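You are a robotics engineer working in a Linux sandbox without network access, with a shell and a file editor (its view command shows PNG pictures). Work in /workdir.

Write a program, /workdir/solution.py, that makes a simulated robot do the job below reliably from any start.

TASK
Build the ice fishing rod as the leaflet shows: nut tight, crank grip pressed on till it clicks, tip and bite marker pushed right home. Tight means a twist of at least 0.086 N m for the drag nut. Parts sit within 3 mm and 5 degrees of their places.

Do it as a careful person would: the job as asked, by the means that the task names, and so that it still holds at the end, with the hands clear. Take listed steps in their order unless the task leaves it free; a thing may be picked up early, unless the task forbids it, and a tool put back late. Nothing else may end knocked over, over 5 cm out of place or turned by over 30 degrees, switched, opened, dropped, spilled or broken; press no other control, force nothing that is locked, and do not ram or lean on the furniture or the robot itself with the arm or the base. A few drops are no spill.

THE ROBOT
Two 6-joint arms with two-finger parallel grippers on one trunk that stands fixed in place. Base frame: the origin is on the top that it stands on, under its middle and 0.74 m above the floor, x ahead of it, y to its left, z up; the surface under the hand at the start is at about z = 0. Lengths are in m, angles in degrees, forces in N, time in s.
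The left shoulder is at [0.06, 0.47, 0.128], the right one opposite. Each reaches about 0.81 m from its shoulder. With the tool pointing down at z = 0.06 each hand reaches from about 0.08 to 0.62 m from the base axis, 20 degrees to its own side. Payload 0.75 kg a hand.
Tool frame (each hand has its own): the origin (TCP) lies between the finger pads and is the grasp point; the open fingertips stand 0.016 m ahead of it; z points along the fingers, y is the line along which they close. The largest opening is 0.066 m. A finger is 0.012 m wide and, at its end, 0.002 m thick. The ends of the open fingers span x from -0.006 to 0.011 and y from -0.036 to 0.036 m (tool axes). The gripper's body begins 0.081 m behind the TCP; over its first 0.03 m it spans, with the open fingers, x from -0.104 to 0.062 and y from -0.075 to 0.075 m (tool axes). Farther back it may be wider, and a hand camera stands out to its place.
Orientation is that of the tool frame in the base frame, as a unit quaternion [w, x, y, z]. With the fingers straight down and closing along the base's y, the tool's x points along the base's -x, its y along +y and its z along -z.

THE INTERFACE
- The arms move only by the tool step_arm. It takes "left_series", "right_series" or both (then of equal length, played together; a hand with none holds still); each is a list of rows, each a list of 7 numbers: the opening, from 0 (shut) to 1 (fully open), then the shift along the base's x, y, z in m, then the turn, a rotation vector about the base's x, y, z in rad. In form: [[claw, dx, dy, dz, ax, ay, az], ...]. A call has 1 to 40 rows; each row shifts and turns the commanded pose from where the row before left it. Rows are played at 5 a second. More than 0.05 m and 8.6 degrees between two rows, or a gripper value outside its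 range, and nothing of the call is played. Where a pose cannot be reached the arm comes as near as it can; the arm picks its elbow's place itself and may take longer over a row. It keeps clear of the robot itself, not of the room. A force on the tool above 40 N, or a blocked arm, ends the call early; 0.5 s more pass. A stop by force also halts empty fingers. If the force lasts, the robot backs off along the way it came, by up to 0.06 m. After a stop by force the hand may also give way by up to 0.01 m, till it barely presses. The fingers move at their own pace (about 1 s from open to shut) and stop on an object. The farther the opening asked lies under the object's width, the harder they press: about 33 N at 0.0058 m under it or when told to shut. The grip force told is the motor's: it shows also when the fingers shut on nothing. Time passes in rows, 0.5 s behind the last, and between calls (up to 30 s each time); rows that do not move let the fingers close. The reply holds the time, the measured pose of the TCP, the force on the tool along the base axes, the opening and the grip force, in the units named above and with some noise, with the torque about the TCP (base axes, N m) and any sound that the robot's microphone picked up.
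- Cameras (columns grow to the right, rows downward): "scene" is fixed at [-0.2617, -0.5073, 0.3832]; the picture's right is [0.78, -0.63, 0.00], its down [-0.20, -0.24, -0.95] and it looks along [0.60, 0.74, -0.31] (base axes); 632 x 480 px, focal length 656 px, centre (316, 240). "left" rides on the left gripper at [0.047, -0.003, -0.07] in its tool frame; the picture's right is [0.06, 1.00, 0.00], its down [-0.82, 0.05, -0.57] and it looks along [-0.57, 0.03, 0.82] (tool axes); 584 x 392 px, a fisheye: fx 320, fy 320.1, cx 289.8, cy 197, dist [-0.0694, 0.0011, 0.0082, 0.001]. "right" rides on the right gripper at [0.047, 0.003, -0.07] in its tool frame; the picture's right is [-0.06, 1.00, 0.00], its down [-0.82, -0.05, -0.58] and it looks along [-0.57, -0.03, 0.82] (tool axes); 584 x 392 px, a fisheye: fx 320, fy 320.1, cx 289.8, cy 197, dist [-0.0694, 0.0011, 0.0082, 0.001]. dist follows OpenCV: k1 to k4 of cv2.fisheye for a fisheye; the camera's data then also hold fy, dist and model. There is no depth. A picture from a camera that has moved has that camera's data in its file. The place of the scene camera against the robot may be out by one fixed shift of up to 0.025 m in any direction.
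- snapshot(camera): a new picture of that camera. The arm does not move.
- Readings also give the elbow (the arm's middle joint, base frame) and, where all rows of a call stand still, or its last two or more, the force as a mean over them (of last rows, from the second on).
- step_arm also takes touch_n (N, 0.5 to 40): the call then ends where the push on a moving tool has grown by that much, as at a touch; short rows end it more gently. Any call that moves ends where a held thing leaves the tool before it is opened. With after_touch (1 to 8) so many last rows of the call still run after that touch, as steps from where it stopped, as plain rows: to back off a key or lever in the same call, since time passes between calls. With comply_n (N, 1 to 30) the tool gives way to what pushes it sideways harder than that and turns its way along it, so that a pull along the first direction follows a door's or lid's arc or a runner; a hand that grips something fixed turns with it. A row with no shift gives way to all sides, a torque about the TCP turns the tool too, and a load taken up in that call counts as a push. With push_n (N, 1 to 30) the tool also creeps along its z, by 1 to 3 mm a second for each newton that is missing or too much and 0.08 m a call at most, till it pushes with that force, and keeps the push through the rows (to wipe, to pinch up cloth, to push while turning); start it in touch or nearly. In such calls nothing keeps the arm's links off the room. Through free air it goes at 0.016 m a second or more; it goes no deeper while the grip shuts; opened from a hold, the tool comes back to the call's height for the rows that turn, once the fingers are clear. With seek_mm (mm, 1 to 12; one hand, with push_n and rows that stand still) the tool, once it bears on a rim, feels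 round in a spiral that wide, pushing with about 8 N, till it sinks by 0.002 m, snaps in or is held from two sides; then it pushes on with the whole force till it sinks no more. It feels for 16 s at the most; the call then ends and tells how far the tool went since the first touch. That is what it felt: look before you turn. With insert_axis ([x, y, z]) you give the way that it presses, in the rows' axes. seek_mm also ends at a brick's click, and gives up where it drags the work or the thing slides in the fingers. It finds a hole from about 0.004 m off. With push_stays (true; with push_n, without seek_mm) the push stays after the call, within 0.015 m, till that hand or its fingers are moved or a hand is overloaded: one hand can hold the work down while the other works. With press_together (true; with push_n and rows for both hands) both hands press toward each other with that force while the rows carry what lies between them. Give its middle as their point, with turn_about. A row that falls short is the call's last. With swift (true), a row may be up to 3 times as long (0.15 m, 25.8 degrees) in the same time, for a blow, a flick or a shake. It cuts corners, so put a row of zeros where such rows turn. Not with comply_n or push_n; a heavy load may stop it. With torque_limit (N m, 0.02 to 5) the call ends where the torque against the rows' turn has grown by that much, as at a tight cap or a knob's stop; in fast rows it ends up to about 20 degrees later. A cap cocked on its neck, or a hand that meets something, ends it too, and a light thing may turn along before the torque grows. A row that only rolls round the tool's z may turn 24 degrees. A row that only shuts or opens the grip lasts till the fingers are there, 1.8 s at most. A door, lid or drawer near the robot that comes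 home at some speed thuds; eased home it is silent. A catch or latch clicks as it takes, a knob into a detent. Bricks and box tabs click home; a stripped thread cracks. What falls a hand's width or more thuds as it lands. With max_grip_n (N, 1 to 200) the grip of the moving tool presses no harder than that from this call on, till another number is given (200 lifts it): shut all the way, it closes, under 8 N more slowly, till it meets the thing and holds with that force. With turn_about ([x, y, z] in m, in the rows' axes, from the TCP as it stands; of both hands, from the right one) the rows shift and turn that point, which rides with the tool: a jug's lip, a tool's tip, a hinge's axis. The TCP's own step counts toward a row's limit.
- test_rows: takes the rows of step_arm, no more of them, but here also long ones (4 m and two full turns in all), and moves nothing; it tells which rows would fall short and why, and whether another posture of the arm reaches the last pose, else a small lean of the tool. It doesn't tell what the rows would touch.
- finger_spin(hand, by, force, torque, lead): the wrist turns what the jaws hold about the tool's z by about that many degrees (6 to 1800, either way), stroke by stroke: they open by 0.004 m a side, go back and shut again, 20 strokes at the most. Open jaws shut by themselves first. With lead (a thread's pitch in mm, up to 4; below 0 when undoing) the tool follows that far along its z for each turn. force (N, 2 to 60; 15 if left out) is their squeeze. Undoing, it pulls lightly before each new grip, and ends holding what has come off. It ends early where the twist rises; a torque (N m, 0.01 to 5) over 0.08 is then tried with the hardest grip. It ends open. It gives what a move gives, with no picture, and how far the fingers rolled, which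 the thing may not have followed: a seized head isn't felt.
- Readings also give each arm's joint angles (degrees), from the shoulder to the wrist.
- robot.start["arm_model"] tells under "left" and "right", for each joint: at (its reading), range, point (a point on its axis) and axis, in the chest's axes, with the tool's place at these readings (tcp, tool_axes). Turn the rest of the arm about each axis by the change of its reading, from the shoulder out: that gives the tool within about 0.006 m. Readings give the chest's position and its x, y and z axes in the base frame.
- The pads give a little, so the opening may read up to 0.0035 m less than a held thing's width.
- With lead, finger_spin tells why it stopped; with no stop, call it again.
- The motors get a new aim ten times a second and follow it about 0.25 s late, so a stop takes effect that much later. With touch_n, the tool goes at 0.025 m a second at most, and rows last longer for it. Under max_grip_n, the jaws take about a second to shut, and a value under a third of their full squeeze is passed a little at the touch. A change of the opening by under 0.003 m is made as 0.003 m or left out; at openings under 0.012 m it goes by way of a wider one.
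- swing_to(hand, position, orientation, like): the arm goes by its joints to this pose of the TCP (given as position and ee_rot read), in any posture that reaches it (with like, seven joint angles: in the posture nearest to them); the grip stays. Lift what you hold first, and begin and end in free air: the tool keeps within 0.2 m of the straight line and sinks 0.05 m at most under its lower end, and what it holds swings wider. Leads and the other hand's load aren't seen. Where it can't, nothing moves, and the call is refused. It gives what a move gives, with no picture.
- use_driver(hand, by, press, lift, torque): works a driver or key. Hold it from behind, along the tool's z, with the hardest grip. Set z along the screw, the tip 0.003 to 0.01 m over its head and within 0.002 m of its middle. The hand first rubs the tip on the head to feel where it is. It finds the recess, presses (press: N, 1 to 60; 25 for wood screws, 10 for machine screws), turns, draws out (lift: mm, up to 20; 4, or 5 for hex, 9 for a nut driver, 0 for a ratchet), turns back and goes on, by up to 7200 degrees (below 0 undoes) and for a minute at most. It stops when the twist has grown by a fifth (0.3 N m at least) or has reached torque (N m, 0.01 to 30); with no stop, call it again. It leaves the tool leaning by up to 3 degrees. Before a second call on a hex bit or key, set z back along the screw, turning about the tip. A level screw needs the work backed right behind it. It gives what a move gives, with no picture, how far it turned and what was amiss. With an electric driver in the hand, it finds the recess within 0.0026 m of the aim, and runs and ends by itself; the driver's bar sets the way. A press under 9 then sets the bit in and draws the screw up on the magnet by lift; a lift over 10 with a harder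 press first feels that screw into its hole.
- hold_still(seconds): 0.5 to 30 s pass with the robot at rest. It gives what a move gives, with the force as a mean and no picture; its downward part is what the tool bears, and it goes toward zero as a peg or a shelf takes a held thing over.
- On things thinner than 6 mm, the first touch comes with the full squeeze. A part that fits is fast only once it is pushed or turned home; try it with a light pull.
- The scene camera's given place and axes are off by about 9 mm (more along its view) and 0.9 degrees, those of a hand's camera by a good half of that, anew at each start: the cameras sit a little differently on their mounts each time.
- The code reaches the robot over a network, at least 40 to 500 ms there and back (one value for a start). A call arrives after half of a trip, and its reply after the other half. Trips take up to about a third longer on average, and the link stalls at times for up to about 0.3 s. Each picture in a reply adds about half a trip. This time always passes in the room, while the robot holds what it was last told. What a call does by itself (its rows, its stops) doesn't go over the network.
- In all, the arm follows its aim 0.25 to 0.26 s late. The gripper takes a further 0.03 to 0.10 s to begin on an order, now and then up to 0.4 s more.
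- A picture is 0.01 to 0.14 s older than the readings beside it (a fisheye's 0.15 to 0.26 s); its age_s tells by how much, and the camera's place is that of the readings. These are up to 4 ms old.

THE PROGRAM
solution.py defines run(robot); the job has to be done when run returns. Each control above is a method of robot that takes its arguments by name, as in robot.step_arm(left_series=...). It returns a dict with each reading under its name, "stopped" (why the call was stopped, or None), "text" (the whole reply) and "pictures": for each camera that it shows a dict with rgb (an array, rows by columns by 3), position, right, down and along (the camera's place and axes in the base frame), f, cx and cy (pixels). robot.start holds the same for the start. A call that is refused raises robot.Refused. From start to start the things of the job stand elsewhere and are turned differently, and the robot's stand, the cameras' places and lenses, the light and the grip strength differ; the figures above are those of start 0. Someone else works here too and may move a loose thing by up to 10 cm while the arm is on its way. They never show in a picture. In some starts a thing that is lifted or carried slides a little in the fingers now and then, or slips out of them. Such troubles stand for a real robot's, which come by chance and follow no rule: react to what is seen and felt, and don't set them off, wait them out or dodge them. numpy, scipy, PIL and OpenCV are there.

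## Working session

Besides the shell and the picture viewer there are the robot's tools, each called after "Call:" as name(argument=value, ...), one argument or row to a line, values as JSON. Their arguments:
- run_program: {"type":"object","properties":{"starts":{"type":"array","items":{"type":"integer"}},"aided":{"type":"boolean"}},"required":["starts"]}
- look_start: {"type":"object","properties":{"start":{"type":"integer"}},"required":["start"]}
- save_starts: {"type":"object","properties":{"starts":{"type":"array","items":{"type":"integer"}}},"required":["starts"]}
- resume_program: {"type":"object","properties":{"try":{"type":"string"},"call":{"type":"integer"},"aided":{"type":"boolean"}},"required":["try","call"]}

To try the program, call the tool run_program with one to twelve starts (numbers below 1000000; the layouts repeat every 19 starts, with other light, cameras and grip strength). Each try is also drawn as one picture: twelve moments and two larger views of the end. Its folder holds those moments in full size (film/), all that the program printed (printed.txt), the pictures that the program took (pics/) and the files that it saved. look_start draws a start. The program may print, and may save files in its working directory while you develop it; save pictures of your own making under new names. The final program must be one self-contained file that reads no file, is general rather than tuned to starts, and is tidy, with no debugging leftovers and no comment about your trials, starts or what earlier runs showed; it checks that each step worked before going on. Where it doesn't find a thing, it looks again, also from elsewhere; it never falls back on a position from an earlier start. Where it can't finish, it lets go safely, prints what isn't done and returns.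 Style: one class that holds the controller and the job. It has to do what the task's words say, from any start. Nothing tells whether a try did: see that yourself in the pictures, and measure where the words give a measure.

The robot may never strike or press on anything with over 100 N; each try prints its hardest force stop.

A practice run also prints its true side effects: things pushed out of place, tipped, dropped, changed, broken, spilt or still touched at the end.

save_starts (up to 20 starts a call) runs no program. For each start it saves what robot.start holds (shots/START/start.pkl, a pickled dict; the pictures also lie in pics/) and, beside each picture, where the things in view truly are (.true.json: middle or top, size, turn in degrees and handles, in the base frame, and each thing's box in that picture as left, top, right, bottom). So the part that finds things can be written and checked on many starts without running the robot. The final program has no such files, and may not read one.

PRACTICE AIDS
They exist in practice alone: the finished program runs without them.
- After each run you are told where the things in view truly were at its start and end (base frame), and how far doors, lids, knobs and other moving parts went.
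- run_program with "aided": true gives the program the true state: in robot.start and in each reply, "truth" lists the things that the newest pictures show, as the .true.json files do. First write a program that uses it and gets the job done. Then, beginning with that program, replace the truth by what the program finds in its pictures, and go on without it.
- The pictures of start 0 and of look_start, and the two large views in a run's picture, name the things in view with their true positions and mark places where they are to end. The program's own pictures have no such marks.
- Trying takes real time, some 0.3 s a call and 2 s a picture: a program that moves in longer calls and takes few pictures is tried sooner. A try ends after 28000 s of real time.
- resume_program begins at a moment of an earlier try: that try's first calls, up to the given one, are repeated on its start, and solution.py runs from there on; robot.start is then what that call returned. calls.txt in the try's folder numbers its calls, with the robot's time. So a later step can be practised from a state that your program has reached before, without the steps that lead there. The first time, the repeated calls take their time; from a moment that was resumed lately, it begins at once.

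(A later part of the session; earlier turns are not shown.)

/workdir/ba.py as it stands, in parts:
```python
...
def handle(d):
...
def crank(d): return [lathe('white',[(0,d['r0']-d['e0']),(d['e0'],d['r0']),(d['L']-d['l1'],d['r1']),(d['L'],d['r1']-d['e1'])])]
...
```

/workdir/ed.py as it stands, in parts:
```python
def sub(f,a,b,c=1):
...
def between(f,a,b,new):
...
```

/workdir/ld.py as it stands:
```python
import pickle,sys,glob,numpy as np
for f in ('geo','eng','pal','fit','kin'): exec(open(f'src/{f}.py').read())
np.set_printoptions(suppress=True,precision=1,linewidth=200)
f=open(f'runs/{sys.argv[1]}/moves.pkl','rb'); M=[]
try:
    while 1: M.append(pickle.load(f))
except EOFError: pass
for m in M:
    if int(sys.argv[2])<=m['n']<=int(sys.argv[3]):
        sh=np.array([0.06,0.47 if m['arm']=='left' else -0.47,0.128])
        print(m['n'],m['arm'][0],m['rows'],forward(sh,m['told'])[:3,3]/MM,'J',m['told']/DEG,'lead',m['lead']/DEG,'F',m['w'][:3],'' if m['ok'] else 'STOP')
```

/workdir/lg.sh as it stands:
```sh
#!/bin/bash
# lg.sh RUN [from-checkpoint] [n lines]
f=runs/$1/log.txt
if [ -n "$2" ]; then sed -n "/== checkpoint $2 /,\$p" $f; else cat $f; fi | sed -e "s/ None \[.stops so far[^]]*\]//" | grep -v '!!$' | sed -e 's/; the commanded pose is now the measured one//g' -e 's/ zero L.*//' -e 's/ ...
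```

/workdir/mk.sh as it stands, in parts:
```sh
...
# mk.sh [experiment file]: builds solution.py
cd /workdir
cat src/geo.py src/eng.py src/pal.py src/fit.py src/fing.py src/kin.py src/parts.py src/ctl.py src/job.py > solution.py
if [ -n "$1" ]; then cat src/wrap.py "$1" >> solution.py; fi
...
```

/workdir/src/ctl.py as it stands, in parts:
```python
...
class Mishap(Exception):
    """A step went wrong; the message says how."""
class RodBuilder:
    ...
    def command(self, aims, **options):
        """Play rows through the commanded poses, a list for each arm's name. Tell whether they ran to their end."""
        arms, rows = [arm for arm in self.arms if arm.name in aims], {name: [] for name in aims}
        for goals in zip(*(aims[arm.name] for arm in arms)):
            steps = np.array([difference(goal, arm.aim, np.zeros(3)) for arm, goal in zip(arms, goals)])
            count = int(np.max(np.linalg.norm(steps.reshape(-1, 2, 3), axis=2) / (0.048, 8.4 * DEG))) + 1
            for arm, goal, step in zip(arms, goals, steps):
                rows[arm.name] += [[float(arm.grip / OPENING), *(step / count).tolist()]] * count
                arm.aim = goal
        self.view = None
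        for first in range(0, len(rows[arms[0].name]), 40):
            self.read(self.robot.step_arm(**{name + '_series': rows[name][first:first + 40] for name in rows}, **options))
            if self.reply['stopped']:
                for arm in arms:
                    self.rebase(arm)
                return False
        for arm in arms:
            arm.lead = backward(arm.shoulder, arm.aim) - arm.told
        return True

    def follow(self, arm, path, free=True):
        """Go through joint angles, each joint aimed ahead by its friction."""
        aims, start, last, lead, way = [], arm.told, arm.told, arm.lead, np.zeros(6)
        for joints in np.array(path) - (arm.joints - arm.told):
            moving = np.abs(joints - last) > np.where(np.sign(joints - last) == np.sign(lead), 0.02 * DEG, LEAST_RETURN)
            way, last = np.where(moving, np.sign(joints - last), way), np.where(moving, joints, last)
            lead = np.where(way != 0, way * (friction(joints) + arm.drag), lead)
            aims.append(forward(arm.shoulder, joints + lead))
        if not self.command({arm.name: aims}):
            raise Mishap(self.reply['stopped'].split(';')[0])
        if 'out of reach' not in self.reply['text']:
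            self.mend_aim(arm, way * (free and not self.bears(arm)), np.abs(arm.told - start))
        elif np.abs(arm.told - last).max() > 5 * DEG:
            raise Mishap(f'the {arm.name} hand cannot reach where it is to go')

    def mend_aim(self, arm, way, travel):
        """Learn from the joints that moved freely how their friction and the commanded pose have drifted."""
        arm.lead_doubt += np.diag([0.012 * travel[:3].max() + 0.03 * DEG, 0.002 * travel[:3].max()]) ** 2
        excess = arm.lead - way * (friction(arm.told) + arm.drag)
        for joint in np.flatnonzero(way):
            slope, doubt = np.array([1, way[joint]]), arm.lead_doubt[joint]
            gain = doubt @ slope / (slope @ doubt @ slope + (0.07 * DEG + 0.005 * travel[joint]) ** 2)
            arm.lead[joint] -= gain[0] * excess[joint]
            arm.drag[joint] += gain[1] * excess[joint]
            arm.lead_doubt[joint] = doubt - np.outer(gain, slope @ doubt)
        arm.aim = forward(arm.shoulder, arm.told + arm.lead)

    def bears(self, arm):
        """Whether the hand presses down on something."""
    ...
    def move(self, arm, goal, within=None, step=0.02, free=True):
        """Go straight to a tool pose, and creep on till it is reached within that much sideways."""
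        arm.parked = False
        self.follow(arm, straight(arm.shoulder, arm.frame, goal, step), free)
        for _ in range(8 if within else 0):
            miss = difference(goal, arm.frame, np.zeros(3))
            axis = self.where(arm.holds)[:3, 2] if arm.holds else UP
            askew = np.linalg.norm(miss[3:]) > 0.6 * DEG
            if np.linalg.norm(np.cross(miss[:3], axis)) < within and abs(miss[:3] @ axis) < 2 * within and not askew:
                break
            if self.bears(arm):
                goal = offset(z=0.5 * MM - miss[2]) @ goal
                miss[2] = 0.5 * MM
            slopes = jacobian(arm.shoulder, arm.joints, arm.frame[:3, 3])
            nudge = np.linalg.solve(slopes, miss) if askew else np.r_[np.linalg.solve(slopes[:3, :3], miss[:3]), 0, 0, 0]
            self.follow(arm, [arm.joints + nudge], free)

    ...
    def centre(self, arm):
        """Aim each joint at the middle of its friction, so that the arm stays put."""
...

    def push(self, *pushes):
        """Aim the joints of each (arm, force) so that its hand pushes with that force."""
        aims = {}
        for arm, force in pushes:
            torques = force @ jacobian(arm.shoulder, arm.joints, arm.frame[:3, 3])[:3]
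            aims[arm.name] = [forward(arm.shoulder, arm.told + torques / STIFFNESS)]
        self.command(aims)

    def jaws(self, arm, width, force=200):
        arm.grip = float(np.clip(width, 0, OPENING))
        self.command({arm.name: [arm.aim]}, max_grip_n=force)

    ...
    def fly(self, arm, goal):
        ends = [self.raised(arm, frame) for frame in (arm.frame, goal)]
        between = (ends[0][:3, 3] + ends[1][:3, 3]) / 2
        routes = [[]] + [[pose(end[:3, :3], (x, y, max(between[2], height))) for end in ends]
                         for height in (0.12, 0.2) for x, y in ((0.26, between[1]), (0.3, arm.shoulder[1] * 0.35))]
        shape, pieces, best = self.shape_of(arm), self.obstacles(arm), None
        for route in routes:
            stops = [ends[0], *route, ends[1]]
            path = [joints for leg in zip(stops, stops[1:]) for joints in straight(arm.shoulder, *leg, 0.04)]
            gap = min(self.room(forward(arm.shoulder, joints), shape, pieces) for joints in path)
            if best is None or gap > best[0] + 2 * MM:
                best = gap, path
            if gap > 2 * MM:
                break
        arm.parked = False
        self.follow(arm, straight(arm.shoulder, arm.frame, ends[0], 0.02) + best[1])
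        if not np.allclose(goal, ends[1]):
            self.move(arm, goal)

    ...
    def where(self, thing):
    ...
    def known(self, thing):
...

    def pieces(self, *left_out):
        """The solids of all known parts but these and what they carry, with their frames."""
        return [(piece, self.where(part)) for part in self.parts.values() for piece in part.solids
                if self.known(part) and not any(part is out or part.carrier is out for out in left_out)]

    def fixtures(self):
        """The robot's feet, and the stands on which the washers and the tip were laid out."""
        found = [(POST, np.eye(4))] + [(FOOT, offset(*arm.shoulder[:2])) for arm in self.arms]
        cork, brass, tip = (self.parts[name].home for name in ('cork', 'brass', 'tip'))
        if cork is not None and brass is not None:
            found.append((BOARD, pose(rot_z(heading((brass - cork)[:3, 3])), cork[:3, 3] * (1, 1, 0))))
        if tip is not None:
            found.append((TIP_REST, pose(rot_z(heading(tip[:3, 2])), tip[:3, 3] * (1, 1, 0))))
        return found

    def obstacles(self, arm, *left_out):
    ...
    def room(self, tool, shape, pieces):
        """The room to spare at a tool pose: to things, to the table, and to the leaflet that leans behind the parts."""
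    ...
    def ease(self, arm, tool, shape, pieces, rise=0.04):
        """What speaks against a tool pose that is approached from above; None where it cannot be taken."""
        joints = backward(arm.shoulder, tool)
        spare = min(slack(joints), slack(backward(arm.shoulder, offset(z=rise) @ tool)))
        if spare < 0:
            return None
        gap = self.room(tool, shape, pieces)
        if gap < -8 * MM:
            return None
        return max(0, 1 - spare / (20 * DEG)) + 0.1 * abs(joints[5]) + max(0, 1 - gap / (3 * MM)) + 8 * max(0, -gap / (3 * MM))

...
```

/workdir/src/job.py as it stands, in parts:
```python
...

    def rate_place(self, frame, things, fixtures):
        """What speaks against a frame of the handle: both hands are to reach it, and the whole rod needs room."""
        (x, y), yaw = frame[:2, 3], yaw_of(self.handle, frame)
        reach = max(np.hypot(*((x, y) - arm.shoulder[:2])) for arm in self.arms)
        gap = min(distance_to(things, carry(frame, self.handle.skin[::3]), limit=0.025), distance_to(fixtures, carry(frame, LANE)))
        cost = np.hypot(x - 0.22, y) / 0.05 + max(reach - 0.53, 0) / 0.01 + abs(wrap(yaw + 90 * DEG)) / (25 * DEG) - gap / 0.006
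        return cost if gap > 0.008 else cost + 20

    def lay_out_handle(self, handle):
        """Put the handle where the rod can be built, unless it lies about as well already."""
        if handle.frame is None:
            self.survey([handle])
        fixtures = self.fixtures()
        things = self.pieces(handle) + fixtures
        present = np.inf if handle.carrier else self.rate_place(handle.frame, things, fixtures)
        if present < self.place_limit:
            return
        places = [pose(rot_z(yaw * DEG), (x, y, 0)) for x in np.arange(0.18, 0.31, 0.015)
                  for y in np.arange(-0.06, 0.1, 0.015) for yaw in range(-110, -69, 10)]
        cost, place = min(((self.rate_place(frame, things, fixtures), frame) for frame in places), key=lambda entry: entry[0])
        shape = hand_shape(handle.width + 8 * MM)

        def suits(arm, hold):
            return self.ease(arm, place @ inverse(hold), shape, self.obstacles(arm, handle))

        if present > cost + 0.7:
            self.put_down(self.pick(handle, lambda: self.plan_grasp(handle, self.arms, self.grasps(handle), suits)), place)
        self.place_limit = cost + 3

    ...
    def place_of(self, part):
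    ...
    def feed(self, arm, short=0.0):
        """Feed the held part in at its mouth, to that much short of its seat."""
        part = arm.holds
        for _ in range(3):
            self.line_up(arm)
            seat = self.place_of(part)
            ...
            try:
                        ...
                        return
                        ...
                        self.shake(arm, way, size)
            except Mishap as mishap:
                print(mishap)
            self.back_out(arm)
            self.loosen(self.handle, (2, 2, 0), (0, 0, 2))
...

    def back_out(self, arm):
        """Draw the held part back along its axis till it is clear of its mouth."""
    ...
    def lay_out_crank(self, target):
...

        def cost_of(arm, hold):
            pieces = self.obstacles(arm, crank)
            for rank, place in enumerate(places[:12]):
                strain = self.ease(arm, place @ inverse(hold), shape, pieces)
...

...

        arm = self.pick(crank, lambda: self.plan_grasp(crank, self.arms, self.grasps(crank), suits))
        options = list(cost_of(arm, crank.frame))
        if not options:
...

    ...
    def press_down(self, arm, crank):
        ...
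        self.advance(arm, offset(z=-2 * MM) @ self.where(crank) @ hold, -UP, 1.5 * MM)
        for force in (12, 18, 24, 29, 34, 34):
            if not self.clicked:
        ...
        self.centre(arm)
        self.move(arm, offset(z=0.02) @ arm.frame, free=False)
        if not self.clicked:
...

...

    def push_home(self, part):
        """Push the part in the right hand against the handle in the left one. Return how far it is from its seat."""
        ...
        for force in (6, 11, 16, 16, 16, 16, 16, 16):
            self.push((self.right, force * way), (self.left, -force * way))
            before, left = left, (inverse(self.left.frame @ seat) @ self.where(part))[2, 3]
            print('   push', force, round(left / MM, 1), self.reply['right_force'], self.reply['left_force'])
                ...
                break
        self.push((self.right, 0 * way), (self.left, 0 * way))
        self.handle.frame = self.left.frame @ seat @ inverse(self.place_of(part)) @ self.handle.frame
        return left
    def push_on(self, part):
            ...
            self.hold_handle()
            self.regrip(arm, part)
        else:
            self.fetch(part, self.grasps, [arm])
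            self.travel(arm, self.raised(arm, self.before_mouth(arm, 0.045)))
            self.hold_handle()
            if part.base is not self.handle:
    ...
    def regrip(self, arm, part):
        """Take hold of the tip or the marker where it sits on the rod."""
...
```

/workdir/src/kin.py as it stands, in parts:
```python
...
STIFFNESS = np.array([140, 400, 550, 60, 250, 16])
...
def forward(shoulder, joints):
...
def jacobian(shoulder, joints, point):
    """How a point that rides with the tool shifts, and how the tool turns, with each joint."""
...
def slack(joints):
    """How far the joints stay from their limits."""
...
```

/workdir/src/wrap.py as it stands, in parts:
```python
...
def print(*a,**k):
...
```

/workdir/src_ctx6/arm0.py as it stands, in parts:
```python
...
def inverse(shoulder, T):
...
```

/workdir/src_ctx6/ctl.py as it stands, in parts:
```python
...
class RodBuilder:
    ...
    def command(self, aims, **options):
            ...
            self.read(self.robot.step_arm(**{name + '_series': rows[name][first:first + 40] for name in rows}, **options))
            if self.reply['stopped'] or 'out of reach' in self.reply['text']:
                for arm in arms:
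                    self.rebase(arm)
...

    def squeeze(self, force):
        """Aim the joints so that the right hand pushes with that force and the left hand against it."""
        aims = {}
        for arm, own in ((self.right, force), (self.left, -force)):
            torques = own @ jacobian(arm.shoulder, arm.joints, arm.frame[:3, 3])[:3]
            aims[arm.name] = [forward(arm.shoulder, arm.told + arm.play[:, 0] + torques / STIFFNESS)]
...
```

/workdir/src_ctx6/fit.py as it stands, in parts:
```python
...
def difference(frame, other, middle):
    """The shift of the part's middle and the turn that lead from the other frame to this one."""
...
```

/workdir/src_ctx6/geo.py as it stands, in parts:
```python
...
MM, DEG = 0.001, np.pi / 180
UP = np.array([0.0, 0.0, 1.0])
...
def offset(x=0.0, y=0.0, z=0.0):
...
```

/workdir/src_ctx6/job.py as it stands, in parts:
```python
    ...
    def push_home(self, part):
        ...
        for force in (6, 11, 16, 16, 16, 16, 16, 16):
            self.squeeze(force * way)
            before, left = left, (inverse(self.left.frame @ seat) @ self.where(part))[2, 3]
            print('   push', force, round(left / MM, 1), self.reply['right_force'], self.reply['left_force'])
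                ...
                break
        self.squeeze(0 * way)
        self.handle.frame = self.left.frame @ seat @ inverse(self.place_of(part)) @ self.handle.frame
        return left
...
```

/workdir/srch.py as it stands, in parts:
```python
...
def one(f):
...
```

```bash
cd /workdir; cat > /tmp/e.py <<'E'
import sys; sys.path.insert(0,'/workdir')
from ed import *
P,C,J,K='src/parts.py','src/ctl.py','src/job.py','src/kin.py'
sub(C,"            if self.reply['stopped']:\n","            if self.reply['stopped'] or 'out of reach' in self.reply['text']:\n")
between(C,"        if not self.command({arm.name: aims}):","    def mend_aim",'''        if self.command({arm.name: aims}):
            self.mend_aim(arm, way * (free and not self.bears(arm)), np.abs(arm.told - start))
        elif self.reply['stopped'] or np.abs(arm.told - last).max() > 5 * DEG:
            raise Mishap(self.reply['stopped'] or f'the {arm.name} hand cannot reach where it is to go')

''')
between(C,"        for _ in range(8 if within else 0):","            if self.bears(arm):",'''        for leeway in np.linspace(1, 3, 12 if within else 0):
            miss = difference(goal, arm.frame, np.zeros(3))
            axis = self.where(arm.holds)[:3, 2] if arm.holds else UP
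            askew = np.linalg.norm(miss[3:]) > leeway * 0.6 * DEG
            if max(np.linalg.norm(np.cross(miss[:3], axis)), abs(miss[:3] @ axis) / 2) < leeway * within and not askew:
                break
''')
between(C,"    def push(self","    def jaws",'''    def pushing(self, arm, told, force):
        """The commanded pose that makes an arm with those joint readings push with about that force."""
        torques = force @ jacobian(arm.shoulder, arm.joints, arm.frame[:3, 3])[:3]
        return {arm.name: [forward(arm.shoulder, told + torques / STIFFNESS)]}

''')
sub(C,"gap = min(self.room(forward(arm.shoulder, joints), shape, pieces) for joints in path)",
      "gap = min(self.room(forward(arm.shoulder, joints), shape, pieces) + min(slack(joints), 0) for joints in path)")
between(C,"    def pieces","    def fixtures",'''    def rides_on(self, thing, carrier):
        return thing is not None and (thing is carrier or self.rides_on(thing.carrier, carrier))

    def pieces(self, *left_out):
        """The solids of all known parts but these and what they carry, with their frames."""
        return [(piece, self.where(part)) for part in self.parts.values() for piece in part.solids
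                if self.known(part) and not any(self.rides_on(part, out) for out in left_out)]

''')
sub(C,"        return max(0, 1 - spare / (20 * DEG)) + 0.1 * abs(joints[5]) + max(0, 1 - gap / (3 * MM)) + 8 * max(0, -gap / (3 * MM))",
"""        strain = max(0, 1 - spare / (20 * DEG)) + max(0, 2.5 - joints[2] / (20 * DEG)) + 0.1 * abs(joints[5])
        return strain + max(0, 1 - gap / (3 * MM)) + 8 * max(0, -gap / (3 * MM))""")
sub(J,"def rate_place(self, frame, things, fixtures):","def rate_place(self, frame, things, fixtures, least_gap=0.008):")
sub(J,"return cost if gap > 0.008 else cost + 20","return cost if gap > least_gap else cost + 20")
sub(J,"""        present = np.inf if handle.carrier else self.rate_place(handle.frame, things, fixtures)
        if present < self.place_limit:
""","""        if handle.carrier is None and self.rate_place(handle.frame, things, fixtures, 0) < self.place_limit:
""")
sub(J,"        if present > cost + 0.7:","        if handle.carrier or self.rate_place(handle.frame, things, fixtures) > cost + 0.7:")
sub(J,"""            except Mishap as mishap:
                print(mishap)
""","""            except Mishap:
                if 'left the tool' in self.reply['text']:
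                    raise
""")
sub(J,"""        def cost_of(arm, hold):
            pieces = self.obstacles(arm, crank)
            for rank, place in enumerate(places[:12]):""","""        def cost_of(arm, hold, count=12):
            pieces = self.obstacles(arm, crank)
            for rank, place in enumerate(places[:count]):""")
sub(J,"options = list(cost_of(arm, crank.frame))","options = list(cost_of(arm, crank.frame, 100))")
between(J,"        for force in (12, 18, 24, 29, 34, 34):","        self.move(arm, offset(z=0.02) @ arm.frame, free=False)",'''        touch = arm.told
        for force in range(20, 70, 7):
            if self.clicked or self.reply[arm.name + '_force'][2] > 30 or not self.command(self.pushing(arm, touch, -force * UP)):
                break
            print('   press', force, self.reply[arm.name + '_force'], (inverse(self.where(crank) @ hold) @ arm.frame)[:3, 3] / MM, self.clicked)
        self.centre(arm)
''')
sub(J,"            self.push((self.right, force * way), (self.left, -force * way))\n","            self.squeeze(force * way)\n")
sub(J,"        self.push((self.right, 0 * way), (self.left, 0 * way))\n","        self.squeeze(0 * way)\n")
sub(J,"    def push_home(self",'''    def squeeze(self, force):
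        """Push with that force with the right hand, and against it with the left one."""
        self.command({**self.pushing(self.right, self.right.told, force), **self.pushing(self.left, self.left.told, -force)})

    def push_home(self''')
sub(J,"""            self.regrip(arm, part)
        else:""","""            self.regrip(arm, part)
            if (inverse(self.place_of(part)) @ self.where(part))[2, 3] > part.spare / 2:
                self.back_out(arm)
                self.feed(arm)
        else:""")
E
python /tmp/e.py && ./mk.sh exp/all.py
cat > sm.sh <<'E'
#!/bin/bash
# sm.sh RUNNO : checkpoints per start
for d in runs/$1_start*; do echo -n "${d##*start}: "; grep -h checkpoint $d/log.txt | awk '{ if ($3 ~ /^r[0-9]/) printf "%s ", $3; else printf "%s:%s ", $3,$5}'; tail -1 $d/log.txt; done
E
chmod +x sm.sh
```

```text
1841 solution.py
```

Call:
run_program(
  starts=[1,3,9,10,11,12],
  aided=true,
)

```text
start 1: the program ran to its end; ended at 1063 s after 628 calls; force stops 0; side effects: none; picture: runs/031_start1/film.png
truly, at the start (base frame, m): rod handle middle [0.242, 0.128, 0.02], turned -72.0 degrees; cork washer middle [0.39, 0.199, 0.02], turned -85.0 degrees; red line spool middle [0.203, -0.101, 0.012], turned -161.0 degrees; brass washer middle [0.395, 0.144, 0.019], turned -85.0 degrees; yellow rod tip middle [0.364, -0.133, 0.02], turned -90.0 degrees; bite marker middle [0.32, -0.122, 0.02], turned -90.0 degrees; drag nut middle [0.285, 0.288, 0.007], turned 32.0 degrees; crank grip middle [0.165, 0.341, 0.006], turned 77.0 degrees; tip rest middle [0.342, -0.118, 0.011], turned -90.0 degrees; leaflet middle [0.549, 0.165, 0.133], turned -88.0 degrees; woolly hat middle [0.571, 0.548, 0.093], turned -75.0 degrees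; parts board middle [0.389, 0.214, 0.012], turned -85.0 degrees
truly, at the end (base frame, m): rod handle middle [0.254, 0.054, 0.02], turned -94.0 degrees; red line spool middle [0.252, 0.021, 0.023], turned 174.0 degrees; brass washer middle [0.251, 0.022, 0.026], turned 81.0 degrees; yellow rod tip middle [0.239, -0.132, 0.013], turned -95.0 degrees; bite marker middle [0.231, -0.242, 0.011], turned -95.0 degrees; drag nut middle [0.252, 0.021, 0.034], turned 164.0 degrees; crank grip middle [0.229, 0.023, 0.038], turned 119.0 degrees; parts board middle [0.389, 0.214, 0.012], turned -85.0 degrees; woolly hat middle [0.571, 0.548, 0.093], turned -75.0 degrees; tip rest middle [0.343, -0.117, 0.011], turned -90.0 degrees; leaflet middle [0.549, 0.165, 0.133], turned -88.0 degrees; ice fishing lure middle [0.62, -0.42, 0.006], turned -101.0 degrees
The rod is built.

start 3: the program ran to its end; ended at 879 s after 575 calls; force stops 0; side effects: none; picture: runs/031_start3/film.png
truly, at the start (base frame, m): rod handle middle [0.177, 0.062, 0.02], turned -116.0 degrees; cork washer middle [0.32, 0.135, 0.02], turned -90.0 degrees; red line spool middle [0.125, -0.239, 0.012], turned -177.0 degrees; brass washer middle [0.32, 0.08, 0.019], turned -90.0 degrees; yellow rod tip middle [0.281, -0.23, 0.02], turned -126.0 degrees; bite marker middle [0.252, -0.195, 0.02], turned -126.0 degrees; drag nut middle [0.394, 0.202, 0.007], turned -44.0 degrees; crank grip middle [0.282, 0.222, 0.01], turned -165.0 degrees; parts board middle [0.32, 0.15, 0.012], turned -90.0 degrees; tip rest middle [0.272, -0.204, 0.011], turned -126.0 degrees; leaflet middle [0.518, -0.079, 0.133], turned -87.0 degrees; woolly hat middle [0.521, 0.448, 0.093],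 turned -75.0 degrees
truly, at the end (base frame, m): rod handle middle [0.193, 0.028, 0.02], turned -101.0 degrees; red line spool middle [0.188, -0.005, 0.023], turned -118.0 degrees; brass washer middle [0.187, -0.004, 0.026], turned 14.0 degrees; yellow rod tip middle [0.159, -0.155, 0.013], turned -100.0 degrees; bite marker middle [0.139, -0.264, 0.011], turned -101.0 degrees; drag nut middle [0.187, -0.005, 0.034], turned 48.0 degrees; crank grip middle [0.177, -0.025, 0.038], turned -161.0 degrees; tip rest middle [0.271, -0.204, 0.011], turned -126.0 degrees; woolly hat middle [0.521, 0.448, 0.093], turned -75.0 degrees; parts board middle [0.32, 0.151, 0.012], turned -90.0 degrees
The rod is built.

start 9: the program ran to its end; ended at 825 s after 580 calls; force stops 0; side effects: none; picture: runs/031_start9/film.png
truly, at the start (base frame, m): rod handle middle [0.187, 0.159, 0.02], turned 126.0 degrees; cork washer middle [0.401, 0.116, 0.02], turned -89.0 degrees; red line spool middle [0.15, -0.032, 0.012], turned 69.0 degrees; brass washer middle [0.402, 0.061, 0.019], turned -89.0 degrees; yellow rod tip middle [0.372, -0.097, 0.02], turned -64.0 degrees; bite marker middle [0.327, -0.107, 0.02], turned -64.0 degrees; drag nut middle [0.4, 0.161, 0.015], turned -89.0 degrees; crank grip middle [0.346, 0.33, 0.006], turned -179.0 degrees; tip rest middle [0.345, -0.094, 0.011], turned -64.0 degrees; parts board middle [0.401, 0.131, 0.012], turned -89.0 degrees; leaflet middle [0.57, 0.014, 0.133], turned -88.0 degrees; woolly hat middle [0.621, 0.448, 0.093], turned -75.0 degrees
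truly, at the end (base frame, m): rod handle middle [0.22, 0.067, 0.02], turned -89.0 degrees; red line spool middle [0.22, 0.034, 0.023], turned 179.0 degrees; brass washer middle [0.22, 0.035, 0.026], turned 124.0 degrees; yellow rod tip middle [0.222, -0.119, 0.013], turned -89.0 degrees; bite marker middle [0.223, -0.23, 0.011], turned -89.0 degrees; drag nut middle [0.22, 0.034, 0.034], turned 10.0 degrees; crank grip middle [0.197, 0.035, 0.038], turned 118.0 degrees; parts board middle [0.401, 0.131, 0.012], turned -89.0 degrees; tip rest middle [0.347, -0.093, 0.011], turned -65.0 degrees; woolly hat middle [0.621, 0.448, 0.093], turned -75.0 degrees
trouble: the spool is not where it was
The rod is built.

start 10: the program ran to its end; ended at 1213 s after 922 calls; force stops 0; side effects: none; picture: runs/031_start10/film.png
truly, at the start (base frame, m): rod handle middle [0.126, -0.01, 0.02], turned -107.0 degrees; cork washer middle [0.36, 0.035, 0.02], turned -96.0 degrees; red line spool middle [0.107, -0.289, 0.012], turned 18.0 degrees; brass washer middle [0.354, -0.02, 0.019], turned -96.0 degrees; yellow rod tip middle [0.317, -0.21, 0.02], turned -93.0 degrees; bite marker middle [0.273, -0.196, 0.02], turned -93.0 degrees; drag nut middle [0.322, 0.252, 0.007], turned -96.0 degrees; crank grip middle [0.391, 0.271, 0.006], turned -98.0 degrees; parts board middle [0.361, 0.049, 0.012], turned -96.0 degrees; leaflet middle [0.555, -0.19, 0.133], turned -86.0 degrees; tip rest middle [0.295, -0.194, 0.011], turned -93.0 degrees; ice fishing lure middle [0.62, -0.57, 0.006], turned -101.0 degrees; woolly hat middle [0.571, 0.398, 0.093], turned -75.0 degrees
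truly, at the end (base frame, m): rod handle middle [0.196, 0.025, 0.02], turned -93.0 degrees; red line spool middle [0.194, -0.008, 0.023], turned 120.0 degrees; brass washer middle [0.194, -0.008, 0.026], turned -85.0 degrees; yellow rod tip middle [0.188, -0.161, 0.013], turned -92.0 degrees; bite marker middle [0.188, -0.255, 0.005], turned -94.0 degrees; drag nut middle [0.195, -0.008, 0.034], turned 56.0 degrees; crank grip middle [0.183, 0.012, 0.038], turned 132.0 degrees; tip rest middle [0.295, -0.194, 0.011], turned -94.0 degrees; woolly hat middle [0.571, 0.398, 0.093], turned -75.0 degrees; leaflet middle [0.555, -0.19, 0.133], turned -86.0 degrees
trouble: the bite marker is not home
trouble: the bite marker is not home
trouble: the bite marker is not home
trouble: the bite marker is not home
trouble: the bite marker is not home
trouble: the bite marker is not home
Not done: bite marker

start 11: the program ran to its end; ended at 1011 s after 676 calls; force stops 0; side effects: none; picture: runs/031_start11/film.png
truly, at the start (base frame, m): rod handle middle [0.26, 0.105, 0.02], turned -148.0 degrees; cork washer middle [0.372, 0.366, 0.02], turned -116.0 degrees; red line spool middle [0.31, -0.202, 0.012], turned -43.0 degrees; brass washer middle [0.348, 0.317, 0.019], turned -116.0 degrees; yellow rod tip middle [0.479, 0.014, 0.02], turned -83.0 degrees; bite marker middle [0.433, 0.02, 0.02], turned -83.0 degrees; drag nut middle [0.377, 0.225, 0.007], turned -179.0 degrees; crank grip middle [0.551, 0.406, 0.006], turned 12.0 degrees; tip rest middle [0.455, 0.026, 0.011], turned -83.0 degrees; parts board middle [0.379, 0.38, 0.012], turned -116.0 degrees; leaflet middle [0.636, 0.098, 0.133], turned -90.0 degrees
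truly, at the end (base frame, m): rod handle middle [0.222, 0.032, 0.02], turned -89.0 degrees; red line spool middle [0.222, -0.001, 0.023], turned 131.0 degrees; brass washer middle [0.222, -0.001, 0.026], turned -159.0 degrees; yellow rod tip middle [0.227, -0.154, 0.013], turned -88.0 degrees; bite marker middle [0.23, -0.265, 0.011], turned -89.0 degrees; drag nut middle [0.223, -0.001, 0.034], turned 147.0 degrees; crank grip middle [0.208, 0.016, 0.038], turned 89.0 degrees; parts board middle [0.379, 0.38, 0.012], turned -116.0 degrees; ice fishing lure middle [0.63, -0.45, 0.006], turned -88.0 degrees
The rod is built.

start 12: the program ran to its end; ended at 611 s after 443 calls; force stops 0; side effects: none; picture: runs/031_start12/film.png
truly, at the start (base frame, m): rod handle middle [0.105, 0.172, 0.02], turned 128.0 degrees; cork washer middle [0.357, 0.269, 0.02], turned -86.0 degrees; red line spool middle [0.262, -0.114, 0.012], turned -97.0 degrees; brass washer middle [0.361, 0.214, 0.019], turned -86.0 degrees; yellow rod tip middle [0.339, 0.034, 0.02], turned -103.0 degrees; bite marker middle [0.298, 0.055, 0.02], turned -103.0 degrees; drag nut middle [0.434, 0.214, 0.007], turned 2.0 degrees; crank grip middle [0.475, 0.398, 0.006], turned -7.0 degrees; tip rest middle [0.32, 0.054, 0.011], turned -103.0 degrees; parts board middle [0.356, 0.284, 0.012], turned -86.0 degrees; woolly hat middle [0.571, 0.598, 0.093], turned -75.0 degrees; leaflet middle [0.577, 0.108, 0.133], turned -88.0 degrees
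truly, at the end (base frame, m): rod handle middle [0.105, 0.172, 0.02], turned 128.0 degrees; cork washer middle [0.357, 0.269, 0.02], turned -86.0 degrees; red line spool middle [0.262, -0.114, 0.012], turned -97.0 degrees; brass washer middle [0.361, 0.214, 0.019], turned -86.0 degrees; yellow rod tip middle [0.339, 0.034, 0.02], turned -103.0 degrees; bite marker middle [0.298, 0.055, 0.02], turned -103.0 degrees; drag nut middle [0.434, 0.214, 0.007], turned 2.0 degrees; crank grip middle [0.475, 0.398, 0.006], turned -7.0 degrees; parts board middle [0.356, 0.284, 0.012], turned -86.0 degrees; ice fishing lure middle [0.58, -0.45, 0.006], turned -88.0 degrees; woolly hat middle [0.571, 0.598, 0.093], turned -75.0 degrees; ice fishing lure middle [0.62, -0.37, 0.006], turned -101.0 degrees; tip rest middle [0.32, 0.054, 0.011], turned -103.0 degrees
trouble: not found: handle
trouble: not found: handle
trouble: not found: handle
trouble: not found: handle
trouble: not found: handle
trouble: not found: handle
trouble: not found: handle
trouble: not found: handle
trouble: not found: handle
trouble: not found: handle
trouble: not found: handle
trouble: not found: handle
Not done: handle, cork washer, spool, brass washer, drag nut, crank grip, tip, bite marker
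```

```bash
cd /workdir; ./sm.sh 031; ./lg.sh 031_start10 tip 48 160; grep -B6 "trouble" runs/031_start9/log.txt | cut -c1-170; grep -h "press " runs/031_*/log.txt | grep True; cat sh.py
```

```text
1: handle:38 cork:84 spool:132 brass:221 nut:375 crank:474 tip:548 marker:626 calls 628 pictures 83 t 1062.6 cpu 41
10: handle:41 cork:103 spool:164 brass:252 nut:406 crank:498 tip:569 r646 r701 r751 r811 r864 r913 calls 922 pictures 122 t 1212.7 cpu 69
11: handle:50 cork:98 spool:151 brass:245 nut:411 crank:539 tip:607 marker:674 calls 676 pictures 101 t 1010.6 cpu 66
12: r34 r71 r108 r145 r182 r253 r290 r327 r364 r401 r438 calls 443 pictures 120 t 611.3 cpu 119
3: handle:41 cork:90 spool:141 brass:183 nut:350 crank:442 tip:507 marker:573 calls 575 pictures 80 t 878.9 cpu 37
9: handle:32 cork:77 spool:128 brass:169 nut:328 r390 crank:432 tip:505 marker:578 calls 580 pictures 83 t 824.8 cpu 39
== checkpoint tip call 569 t 765.1
 [573] p76 track marker ok 0.92/1.00 s0 err [ 1.3 -2.4 -0.1] yaw -0.9
 [576] p77 track marker ok 0.93/1.00 s1 err [ 1.2 -2.3 -0.1] yaw -1.0
 [582] p78 track marker ok 0.89/1.00 s1 err [ 1.2 -2.3 -0.1] yaw -1.0
 before grip marker [ 3.2 0. 11.9]
 [587] jaws right 0 -> 10.1 force 29.0
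 [590] p79 track marker ok 0.86/0.60 s0 err [ 1.4 -1.7 -0.9] yaw 0.3 in hand [ 2.8 0.1 12.4] axis [57.3 0.2 0.2]
 [595] p80 track handle ok 0.93/0.74 s1 err [ 1.6 -1.5 0. ] yaw -0.6
 [603] jaws left 0 -> 25.9 force 28.6
 [608] p81 track tip ok 0.98/0.35 s1 err [ 1.8 -2.8 -0.1] yaw -0.1 on handle [53.2 -0.3 12.7] axis [57.3 0.2 1.1] TRUE z [0.005, 0.023] tilt 12
 [611] p82 track tip ok 0.92/0.45 s0 err [ 1.5 -2.3 -0. ] yaw -0.4 on handle [53.2 -0.2 12.7] axis [57.3 0.1 1.2] TRUE z [0.005, 0.023] tilt 12
 [615] p83 track marker ok 0.91/0.62 s0 err [ 0.3 -1.5 -0.3] yaw -0.1 in hand [ 2.8 0.1 12.4] axis [57.3 0.3 -0.2]
 [615] p83 track tip ok 0.94/0.93 s0 err [ 1.5 -2.3 -0.1] yaw -0.4 on handle [53.2 -0.2 12.8] axis [57.3 0.1 1. ] TRUE z [0.005, 0.023] tilt 12
 [619] p84 track marker ok 0.89/0.63 s0 err [ 0.7 -1.1 -0.4] yaw -0.4 in hand [ 2.8 0.1 12.4] axis [57.3 0.4 -0.4]
 [619] p84 track tip ok 0.93/0.99 s0 err [ 0.6 -2. -0.2] yaw -0.4 on handle [53.1 -0.2 12.7] axis [57.3 0.1 1.1] TRUE z [0.005, 0.023] tilt 12
 feed bite marker left 16.4 at [ 0.6 -0.6 16.6] [2.4, -5.2, -7.6]
 feed bite marker left 16.4 at [ 1.3 0. 16.5] [-1.7, -10.7, -10.1]
 feed bite marker left -0.0 at [ 0.1 -0. -0.1] [-7.3, -10.5, 2.8]
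 push 6 -1.8 [1.6, -0.4, -2.3] [0.7, -0.8, 1.0]
 push 11 -5.7 [-1.5, -4.8, -3.2] [2.9, 3.0, -0.3]
 [641] jaws right 16 -> 16.2 force 0.1
 [644] p85 track tip ok 0.94/1.00 s2 err [ 0.7 -1.7 0.4] yaw 0.6 on handle [53.1 -0.2 12.8] axis [57.3 0. 1. ] TRUE z [0.004, 0.023] tilt 13
 [644] p85 track marker ok 0.95/1.00 s24 err [ 0.3 -2.5 2. ] yaw -0.8 on handle [ 1.3 -1.7 180.2] axis [-1.3 2.8 57.2]
 [645] jaws left 42 -> 42.1 force 0.2
trouble: the bite marker is not home
== checkpoint r646 call 646 t 851.9
 [653] p86 track handle ok 0.63/0.63 s0 err [ 1.5 -0.4 0. ] yaw -0.3
 [658] p87 track tip ok 0.99/0.26 s0 err [ 0.8 -0.6 0.5] yaw -0.5 on handle [52.9 0.2 14.5] axis [57.3 -0.3 -1.3] TRUE z [0.004, 0.023] tilt 13
 [658] p87 track marker ok 0.97/1.00 s0 err [ 1. -1.7 -0.7] yaw 0.1 on handle [ 4.8 -7.1 179.5] axis [-0.1 1.7 57.3]
 [663] p88 track handle ok 0.93/0.75 s1 err [ 1.5 -1. 0. ] yaw -0.2
 [671] jaws left 0 -> 25.9 force 28.5
 [680] p89 track tip ok 0.92/0.98 s3 err [-0.3 0.4 -0.9] yaw 0.4 on handle [53. 0.2 14.7] axis [57.3 -0.3 -1.3] TRUE z [0.007, 0.024] tilt 14
 [680] p89 track marker ok 0.93/1.00 s3 err [ 0.1 -2.1 -1. ] yaw -0.1 on handle [ 5.6 -7.7 179.1] axis [-0.7 1.9 57.3]
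 [686] p90 track tip ok 0.92/1.00 s2 err [-1.2 0. -1. ] yaw -1.0 on handle [53.1 0.3 14.8] axis [57.3 -0.4 -1.4] TRUE z [0.006, 0.024] tilt 14
 [686] p90 track marker ok 0.92/1.00 s1 err [ 0. -2. -0.9] yaw -0.1 on handle [ 5.9 -7.9 178.7] axis [-1. 2. 57.3]
 [692] p91 track tip ok 0.93/0.93 s4 err [-1. -0.1 -0.1] yaw -1.0 on handle [53.1 0.3 14.7] axis [57.3 -0.4 -1.3] TRUE z [0.005, 0.024] tilt 15
 [692] p91 track marker ok 0.90/1.00 s2 err [ 0.2 -1.8 -0.9] yaw 0.0 on handle [ 6. -8. 178.4] axis [-1.1 2. 57.2]
 before grip marker [ 2.7 -0.4 11.8]
 [693] jaws right 0 -> 10.1 force 28.9
 push 6 -6.0 [0.1, -2.7, -1.1] [1.4, 2.6, -1.8]
 [696] jaws right 16 -> 16.2 force 0.0
 [699] p92 track tip ok 0.89/0.97 s15 err [-0.1 1.5 -6.6] yaw -1.8 on handle [53.2 0.2 14.9] axis [57.3 -0.3 -1.4] TRUE z [0.011, 0.031] tilt 7
 [699] p92 track marker ok 0.75/1.00 s0 err [-1.4 -4.3 2.4] yaw -0.5 on handle [ 1.8 -0.8 180.7] axis [-1.2 1.9 57.3]
 [700] jaws left 42 -> 42.1 force 0.0
trouble: the bite marker is not home
== checkpoint r701 call 701 t 919.5
 [708] p93 track handle ok 0.67/0.65 s1 err [ 2.3 -0.7 -0. ] yaw 0.1
 [713] p94 track tip ok 0.95/0.25 s0 err [1.2 0.1 0.8] yaw -1.2 on handle [53.1 0.2 15.2] axis [57.3 -0.3 -1.9] TRUE z [0.005, 0.022] tilt 9
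  [381] p58 track crank ok 0.63/1.00 s0 err [ 4.8 -1.9  0. ]
    before grip crank [ 4.4 -0.3 13. ]
  [383] jaws left 0 -> 11.8 force 33.4
  [386] p59 track crank ok 0.78/0.77 s0 err [ 4.2 -1.5 -0. ] in hand [ 5.2  0.1 11.9] axis [ 39.    0.2 -42. ]
  [390] p60 track crank ok 0.76/0.77 s0 err [ 4.  -1.6  0.6] in hand [ 5.3  0.1 11.7] axis [ 39.    0.2 -42. ]
  [390] p60 track spool FAIL 1.00/0.21 s0 err [ 3.7 -2.4  0. ] on handle [ 0.3 -0.2 11.1] axis [-0.5  0.1 57.3] TRUE z [0.011, 0.035] tilt 0
trouble: the spool is not where it was
   press 55 [2.0, -5.1, 24.2] [-0.1  0.4  1.8] True
   press 41 [3.3, -9.8, 20.3] [ 2.9 -0.3  2.1] True
   press 48 [5.6, -15.4, 28.6] [-0.1  0.8  1.7] True
   press 48 [2.3, 10.7, 24.9] [ 0.2 -0.4  1.5] True
   press 20 [1.0, -1.9, 9.0] [ 1.3 -0.4  0.9] True
# sh.py run n1 n2 ... [-b x0,y0,x1,y1] [-r raw] : montage of dev pictures with marks
from dev import *
args=sys.argv[1:]; run=args.pop(0); box=None; raw=False; size=440; cols=4
if '-b' in args: i=args.index('-b'); box=np.array(eval(args[i+1]),float).reshape(2,2); del args[i:i+2]
if '-s' in args: i=args.index('-s'); size=int(args[i+1]); del args[i:i+2]
if '-c' in args: i=args.index('-c'); cols=int(args[i+1]); del args[i:i+2]
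if '-r' in args: args.remove('-r'); raw=True
from types import SimpleNamespace as R
ims=[]
for n in args:
    rr=run
    if ':' in n: rr,n=n.split(':'); rr=glob.glob('runs/'+run[:3]+'_start'+rr)[0][5:]
    s=pickle.load(open(f'runs/{rr}/p{int(n):03d}.pkl','rb'))
    res=[] if raw else [R(marks=R(pixels=p),support=w) for k,p,w in s['marks']]
    ims.append(overlay(s['pic'],res,size,f"{rr[9:]} p{n} {s['arm']} {s['holds'] or ''}",box=box if box is not None else [[130,10],[450,330]],pad=0))
tiles(ims,'/tmp/a.png',min(cols,len(ims)))
```

```bash
cd /workdir; python sh.py 031_start10 81 82 84 85 -s 400; python ld.py 031_start10 613 640 | cut -c1-160
```

```text
613 r 4 [ 192.2 -283.4   32.1] J [ 52.8   2.2 130.2   2.9  49.1 -35.8] lead [ 0.4  1.   0.8 -0.3 -0.8  0.9] F [0.1 2.3 7.6] 
616 r 2 [ 195.4 -269.8   30.7] J [ 53.9   4.2 128.3   3.3  48.1 -34.5] lead [ 0.4  0.4 -0.2  0.5 -0.2 -0. ] F [-5.8 -9.9  1.7] 
617 r 1 [ 192.3 -270.9   30.5] J [ 54.2   3.6 129.    3.6  47.7 -34.6] lead [ 0.3 -1.   0.5  0.1  0.2  0.1] F [ 8.4 10.2 -4.8] 
620 r 1 [ 192.6 -272.    31.5] J [ 54.    3.2 129.2   3.5  47.7 -34.4] lead [ 0.  -0.6 -0.8 -0.1  0.4  0.2] F [  0.4   1.7 -10.6] 
621 r 1 [ 191.2 -270.9   31.7] J [ 54.6   3.1 129.3   3.3  47.6 -34. ] lead [-0.2  1.2 -0.7  0.1  0.4 -0.1] F [-4.8 -8.9  1. ] 
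622 r 1 [ 191.  -271.    31.3] J [ 54.6   3.3 129.2   3.4  47.8 -33.9] lead [-0.4  1.1 -0.6  0.   0.3 -0.2] F [-6.4 -8.9 -0.3] 
623 r 1 [ 191.8 -271.3   30.7] J [ 54.4   3.4 129.2   3.4  47.6 -33.8] lead [-0.3  1.  -0.7  0.   0.4 -0.3] F [-7.1 -8.1  1.2] 
624 r 1 [ 192.5 -269.    31. ] J [ 54.5   3.8 128.7   3.4  47.7 -33.8] lead [ 0.3  1.1 -0.7 -0.4  0.4 -0.2] F [ -5.9 -10.1  -0.4] 
625 r 1 [ 192.  -267.3   30.5] J [ 55.3   4.3 128.3   2.7  48.  -33. ] lead [-0.1  1.  -0.7  0.3  0.3 -0.6] F [ -5.9 -12.5  -0.6] 
626 r 1 [ 192.  -267.5   29. ] J [ 54.9   4.7 128.2   3.2  48.  -33.3] lead [ 0.1  0.8 -0.9  0.3  0.2 -0.1] F [ -7.3 -15.    1.1] 
627 r 1 [ 191.4 -266.9   30.5] J [ 55.3   4.6 128.    3.   48.5 -32.6] lead [ 0.1 -1.2 -0.6  0.6 -0.4 -0.9] F [ 2.4 -5.2 -7.6] 
628 r 8 [ 189.5 -266.8   29.7] J [ 55.5   4.5 128.3   3.3  48.2 -32.6] lead [-0.   1.1  0.3  0.1 -0.  -0.1] F [1.7 0.8 7.6] 
629 r 8 [ 189.7 -266.8   30.4] J [ 55.3   4.3 128.3   3.5  48.3 -32.8] lead [ 0.4 -0.9  0.6 -0.1  0.3  0.3] F [ 8.2  9.9 -4.9] 
630 r 1 [ 191.8 -266.9   29.7] J [ 55.1   4.7 128.1   3.1  48.2 -33.3] lead [ 0.5  0.9 -0.8 -0.1 -0.6 -0.1] F [ -9.8 -18.7   0.7] 
631 r 1 [ 192.3 -266.9   29.8] J [ 55.    4.7 128.    3.1  48.2 -33.6] lead [ 0.4 -1.2 -0.7  0.5 -0.6  0.3] F [ -1.7 -10.7 -10.1] 
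632 r 8 [ 189.9 -266.8   29.3] J [ 55.2   4.4 128.5   3.7  47.8 -33.7] lead [ 0.   1.4  0.1 -0.2  0.1 -0. ] F [ 2.7 -6.1  7.7] 
633 r 8 [ 190.9 -264.5   32.2] J [ 55.3   3.7 128.5   3.7  47.4 -33.7] lead [ 0.1 -0.4  0.6 -0.2  0.7  0.1] F [ 7.1  9.9 -5.6] 
634 r 1 [ 193.6 -260.    32.6] J [ 55.4   4.6 127.5   3.7  47.6 -33.6] lead [ 0.3  1.4 -0.6 -0.7  0.8  0.8] F [ -6.3 -10.7  -1.1] 
635 r 1 [ 193.2 -256.2   31.9] J [ 56.3   5.5 126.6   3.   48.  -32.2] lead [-0.   1.2 -0.4 -0.1  0.4  0. ] F [ -6.7 -10.3  -0.6] 
636 r 1 [ 191.3 -254.1   30.6] J [ 56.5   6.1 126.2   3.6  48.2 -32.1] lead [ 0.2  1.1 -0.7 -0.   0.3  0.3] F [ -7.2 -10.1   3.9] 
637 r 1 [ 192.7 -250.7   30.6] J [ 56.8   6.4 125.9   3.5  47.7 -31.7] lead [ 0.1  1.2 -0.7 -0.5  0.   0.2] F [ -7.3 -10.5   2.8] 
638 l 1 [210.3 137.3  19.5] J [-53.2  16.6 129.8 -91.1  23.2 -59.2] lead [-0.5 -0.1 -0.1 -0.6 -0.1  0.3] F [ 0.7 -0.8  1. ] 
638 r 1 [ 191.8 -249.    30.9] J [ 57.1   6.5 125.7   3.6  47.8 -31.5] lead [ 0.  -0.2 -0.   0.3 -0.3 -0.2] F [ 1.6 -0.4 -2.3] 
639 l 1 [209.5 136.5  19.9] J [-53.5  16.5 129.6 -90.6  23.1 -59.9] lead [-0.5 -0.1 -0.3 -1.   0.3  0.7] F [ 2.9  3.  -0.3] 
639 r 1 [ 189.3 -246.    30.8] J [ 57.5   6.5 125.7   4.3  47.4 -31.6] lead [ 0.1 -0.1 -0.4  0.1 -0.   0. ] F [-1.5 -4.8 -3.2] 
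640 l 1 [209.8 137.   19.7] J [-53.4  16.5 129.7 -90.4  23.  -59.9] lead [-0.1  0.  -0.  -0.2  0.1  0.1] F [-3.3 -1.   0.7] 
640 r 1 [ 189.2 -244.9   31. ] J [ 57.8   6.4 125.8   4.2  47.  -31.3] lead [-0.2  0.1 -0.   0.1  0.3 -0.3] F [4.2 3.6 0.4] 
```

View /tmp/a.png

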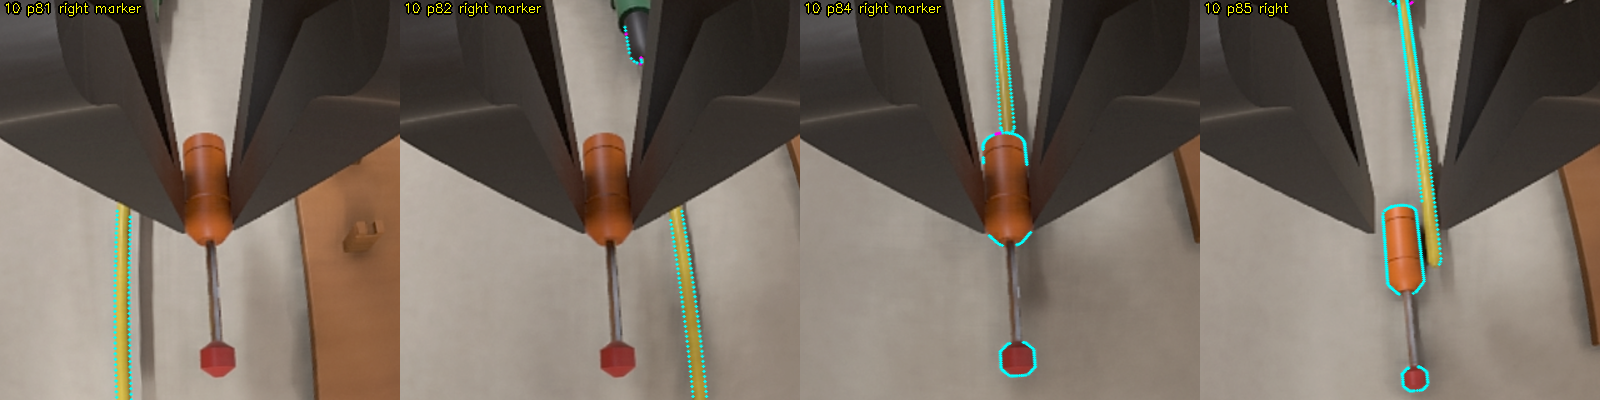

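```bash
cd /workdir; python sh.py 031_start12 1 2 7 8 -s 400 -b 0,0,584,392; head -12 runs/031_start12/log.txt | cut -c1-120; cat srch.py; ls shots | wc -l
```

```text
  [4] p1 track cork ok 0.85/1.00 s1 err [-12.6   4.8  -0. ]
  [4] p1 search cork ok 0.85/1.00 s1 err [-12.6   4.8  -0. ]
  [4] p1 track brass ok 0.91/1.00 s1 err [-4.1  2.5 -0. ]
  [4] p1 search brass ok 0.91/1.00 s1 err [-4.1  2.5 -0. ]
  [4] p1 track nut ok 0.88/1.00 s0 err [-1.1  2.1  0.2]
  [4] p1 search nut ok 0.88/1.00 s0 err [-1.1  2.1  0.2]
  [4] p1 track crank ok 0.74/1.00 s0 err [-8.8  4.3  2.4]
  [4] p1 search crank ok 0.74/1.00 s0 err [-8.8  4.3  2.4]
  [7] p2 track cork ok 0.95/1.00 s0 err [2.4 5.1 0. ]
  [7] p2 track brass ok 0.92/1.00 s1 err [ 4.5  3.3 -0. ]
  [7] p2 track nut ok 0.98/1.00 s0 err [5.4 4.2 0.5]
  [7] p2 track crank ok 0.69/1.00 s0 err [0.7 8.3 0.8]
# srch.py globs part : all search fits against the truth
from dev import *
load_src('geo','eng','pal','fit','fing','kin','parts')
from multiprocessing import Pool
TRUTH={'handle':'rod handle','cork':'cork washer','spool':'red line spool','brass':'brass washer','nut':'drag nut','crank':'crank grip','tip':'yellow rod tip','marker':'bite marker'}
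P=make_parts(); only=sys.argv[2].split(',') if len(sys.argv)>2 else list(P)
def one(f):
    s=pickle.load(open(f,'rb')); out=[]
    if s['tool'][2,3]<0.09 or s.get('holds') or s['tool'][2,2]>-0.85: return out
    v=make_view(s['pic'],s['tool']@s['mount']); mask_fingers(v,s['width'],s['tool'])
    for k in only:
        t=s['truth'].get(TRUTH[k]); tf=t and truth_frame(TRUTH[k],t,globals()); hit=None
        for g in blob_guesses(v,P[k]):
            r=fit_resting(v,P[k],g,12)
            if r.merit<=0: continue
            true=bool(t) and np.linalg.norm((carry(r.frame,P[k].middle)-carry(tf,P[k].middle))[:2])<0.028
            d=dict(f=f,k=k,old=float(true),true=true,new=r.merit,seen=r.seen,px=r.marks.pixels,w=r.support,way=bool(t) and r.frame[:3,2]@tf[:3,2]>0)
            if not true: out.append(d)
            elif hit is None or r.merit>hit['new']: hit=d
        if hit: out.append(hit)
    return out
if __name__=='__main__':
    cv2.setNumThreads(1)
    with Pool(2) as pl: R=sum(pl.map(one,sorted(sum([glob.glob('runs/'+g+'/p0*.pkl') for g in sys.argv[1].split(',')],[]))),[])
    pickle.dump(R,open('/tmp/trk.pkl','wb'))
    for k in only:
        t=[x for x in R if x['k']==k and x['true']]
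        print(k,'true',len(t),np.percentile([x['new'] for x in t],[0,10,25,50]).round(2),'way',np.mean([x['way'] for x in t]).round(2),'false',np.sort([x['new'] for x in R if x['k']==k and not x['true']])[-6:].round(2))
19
```

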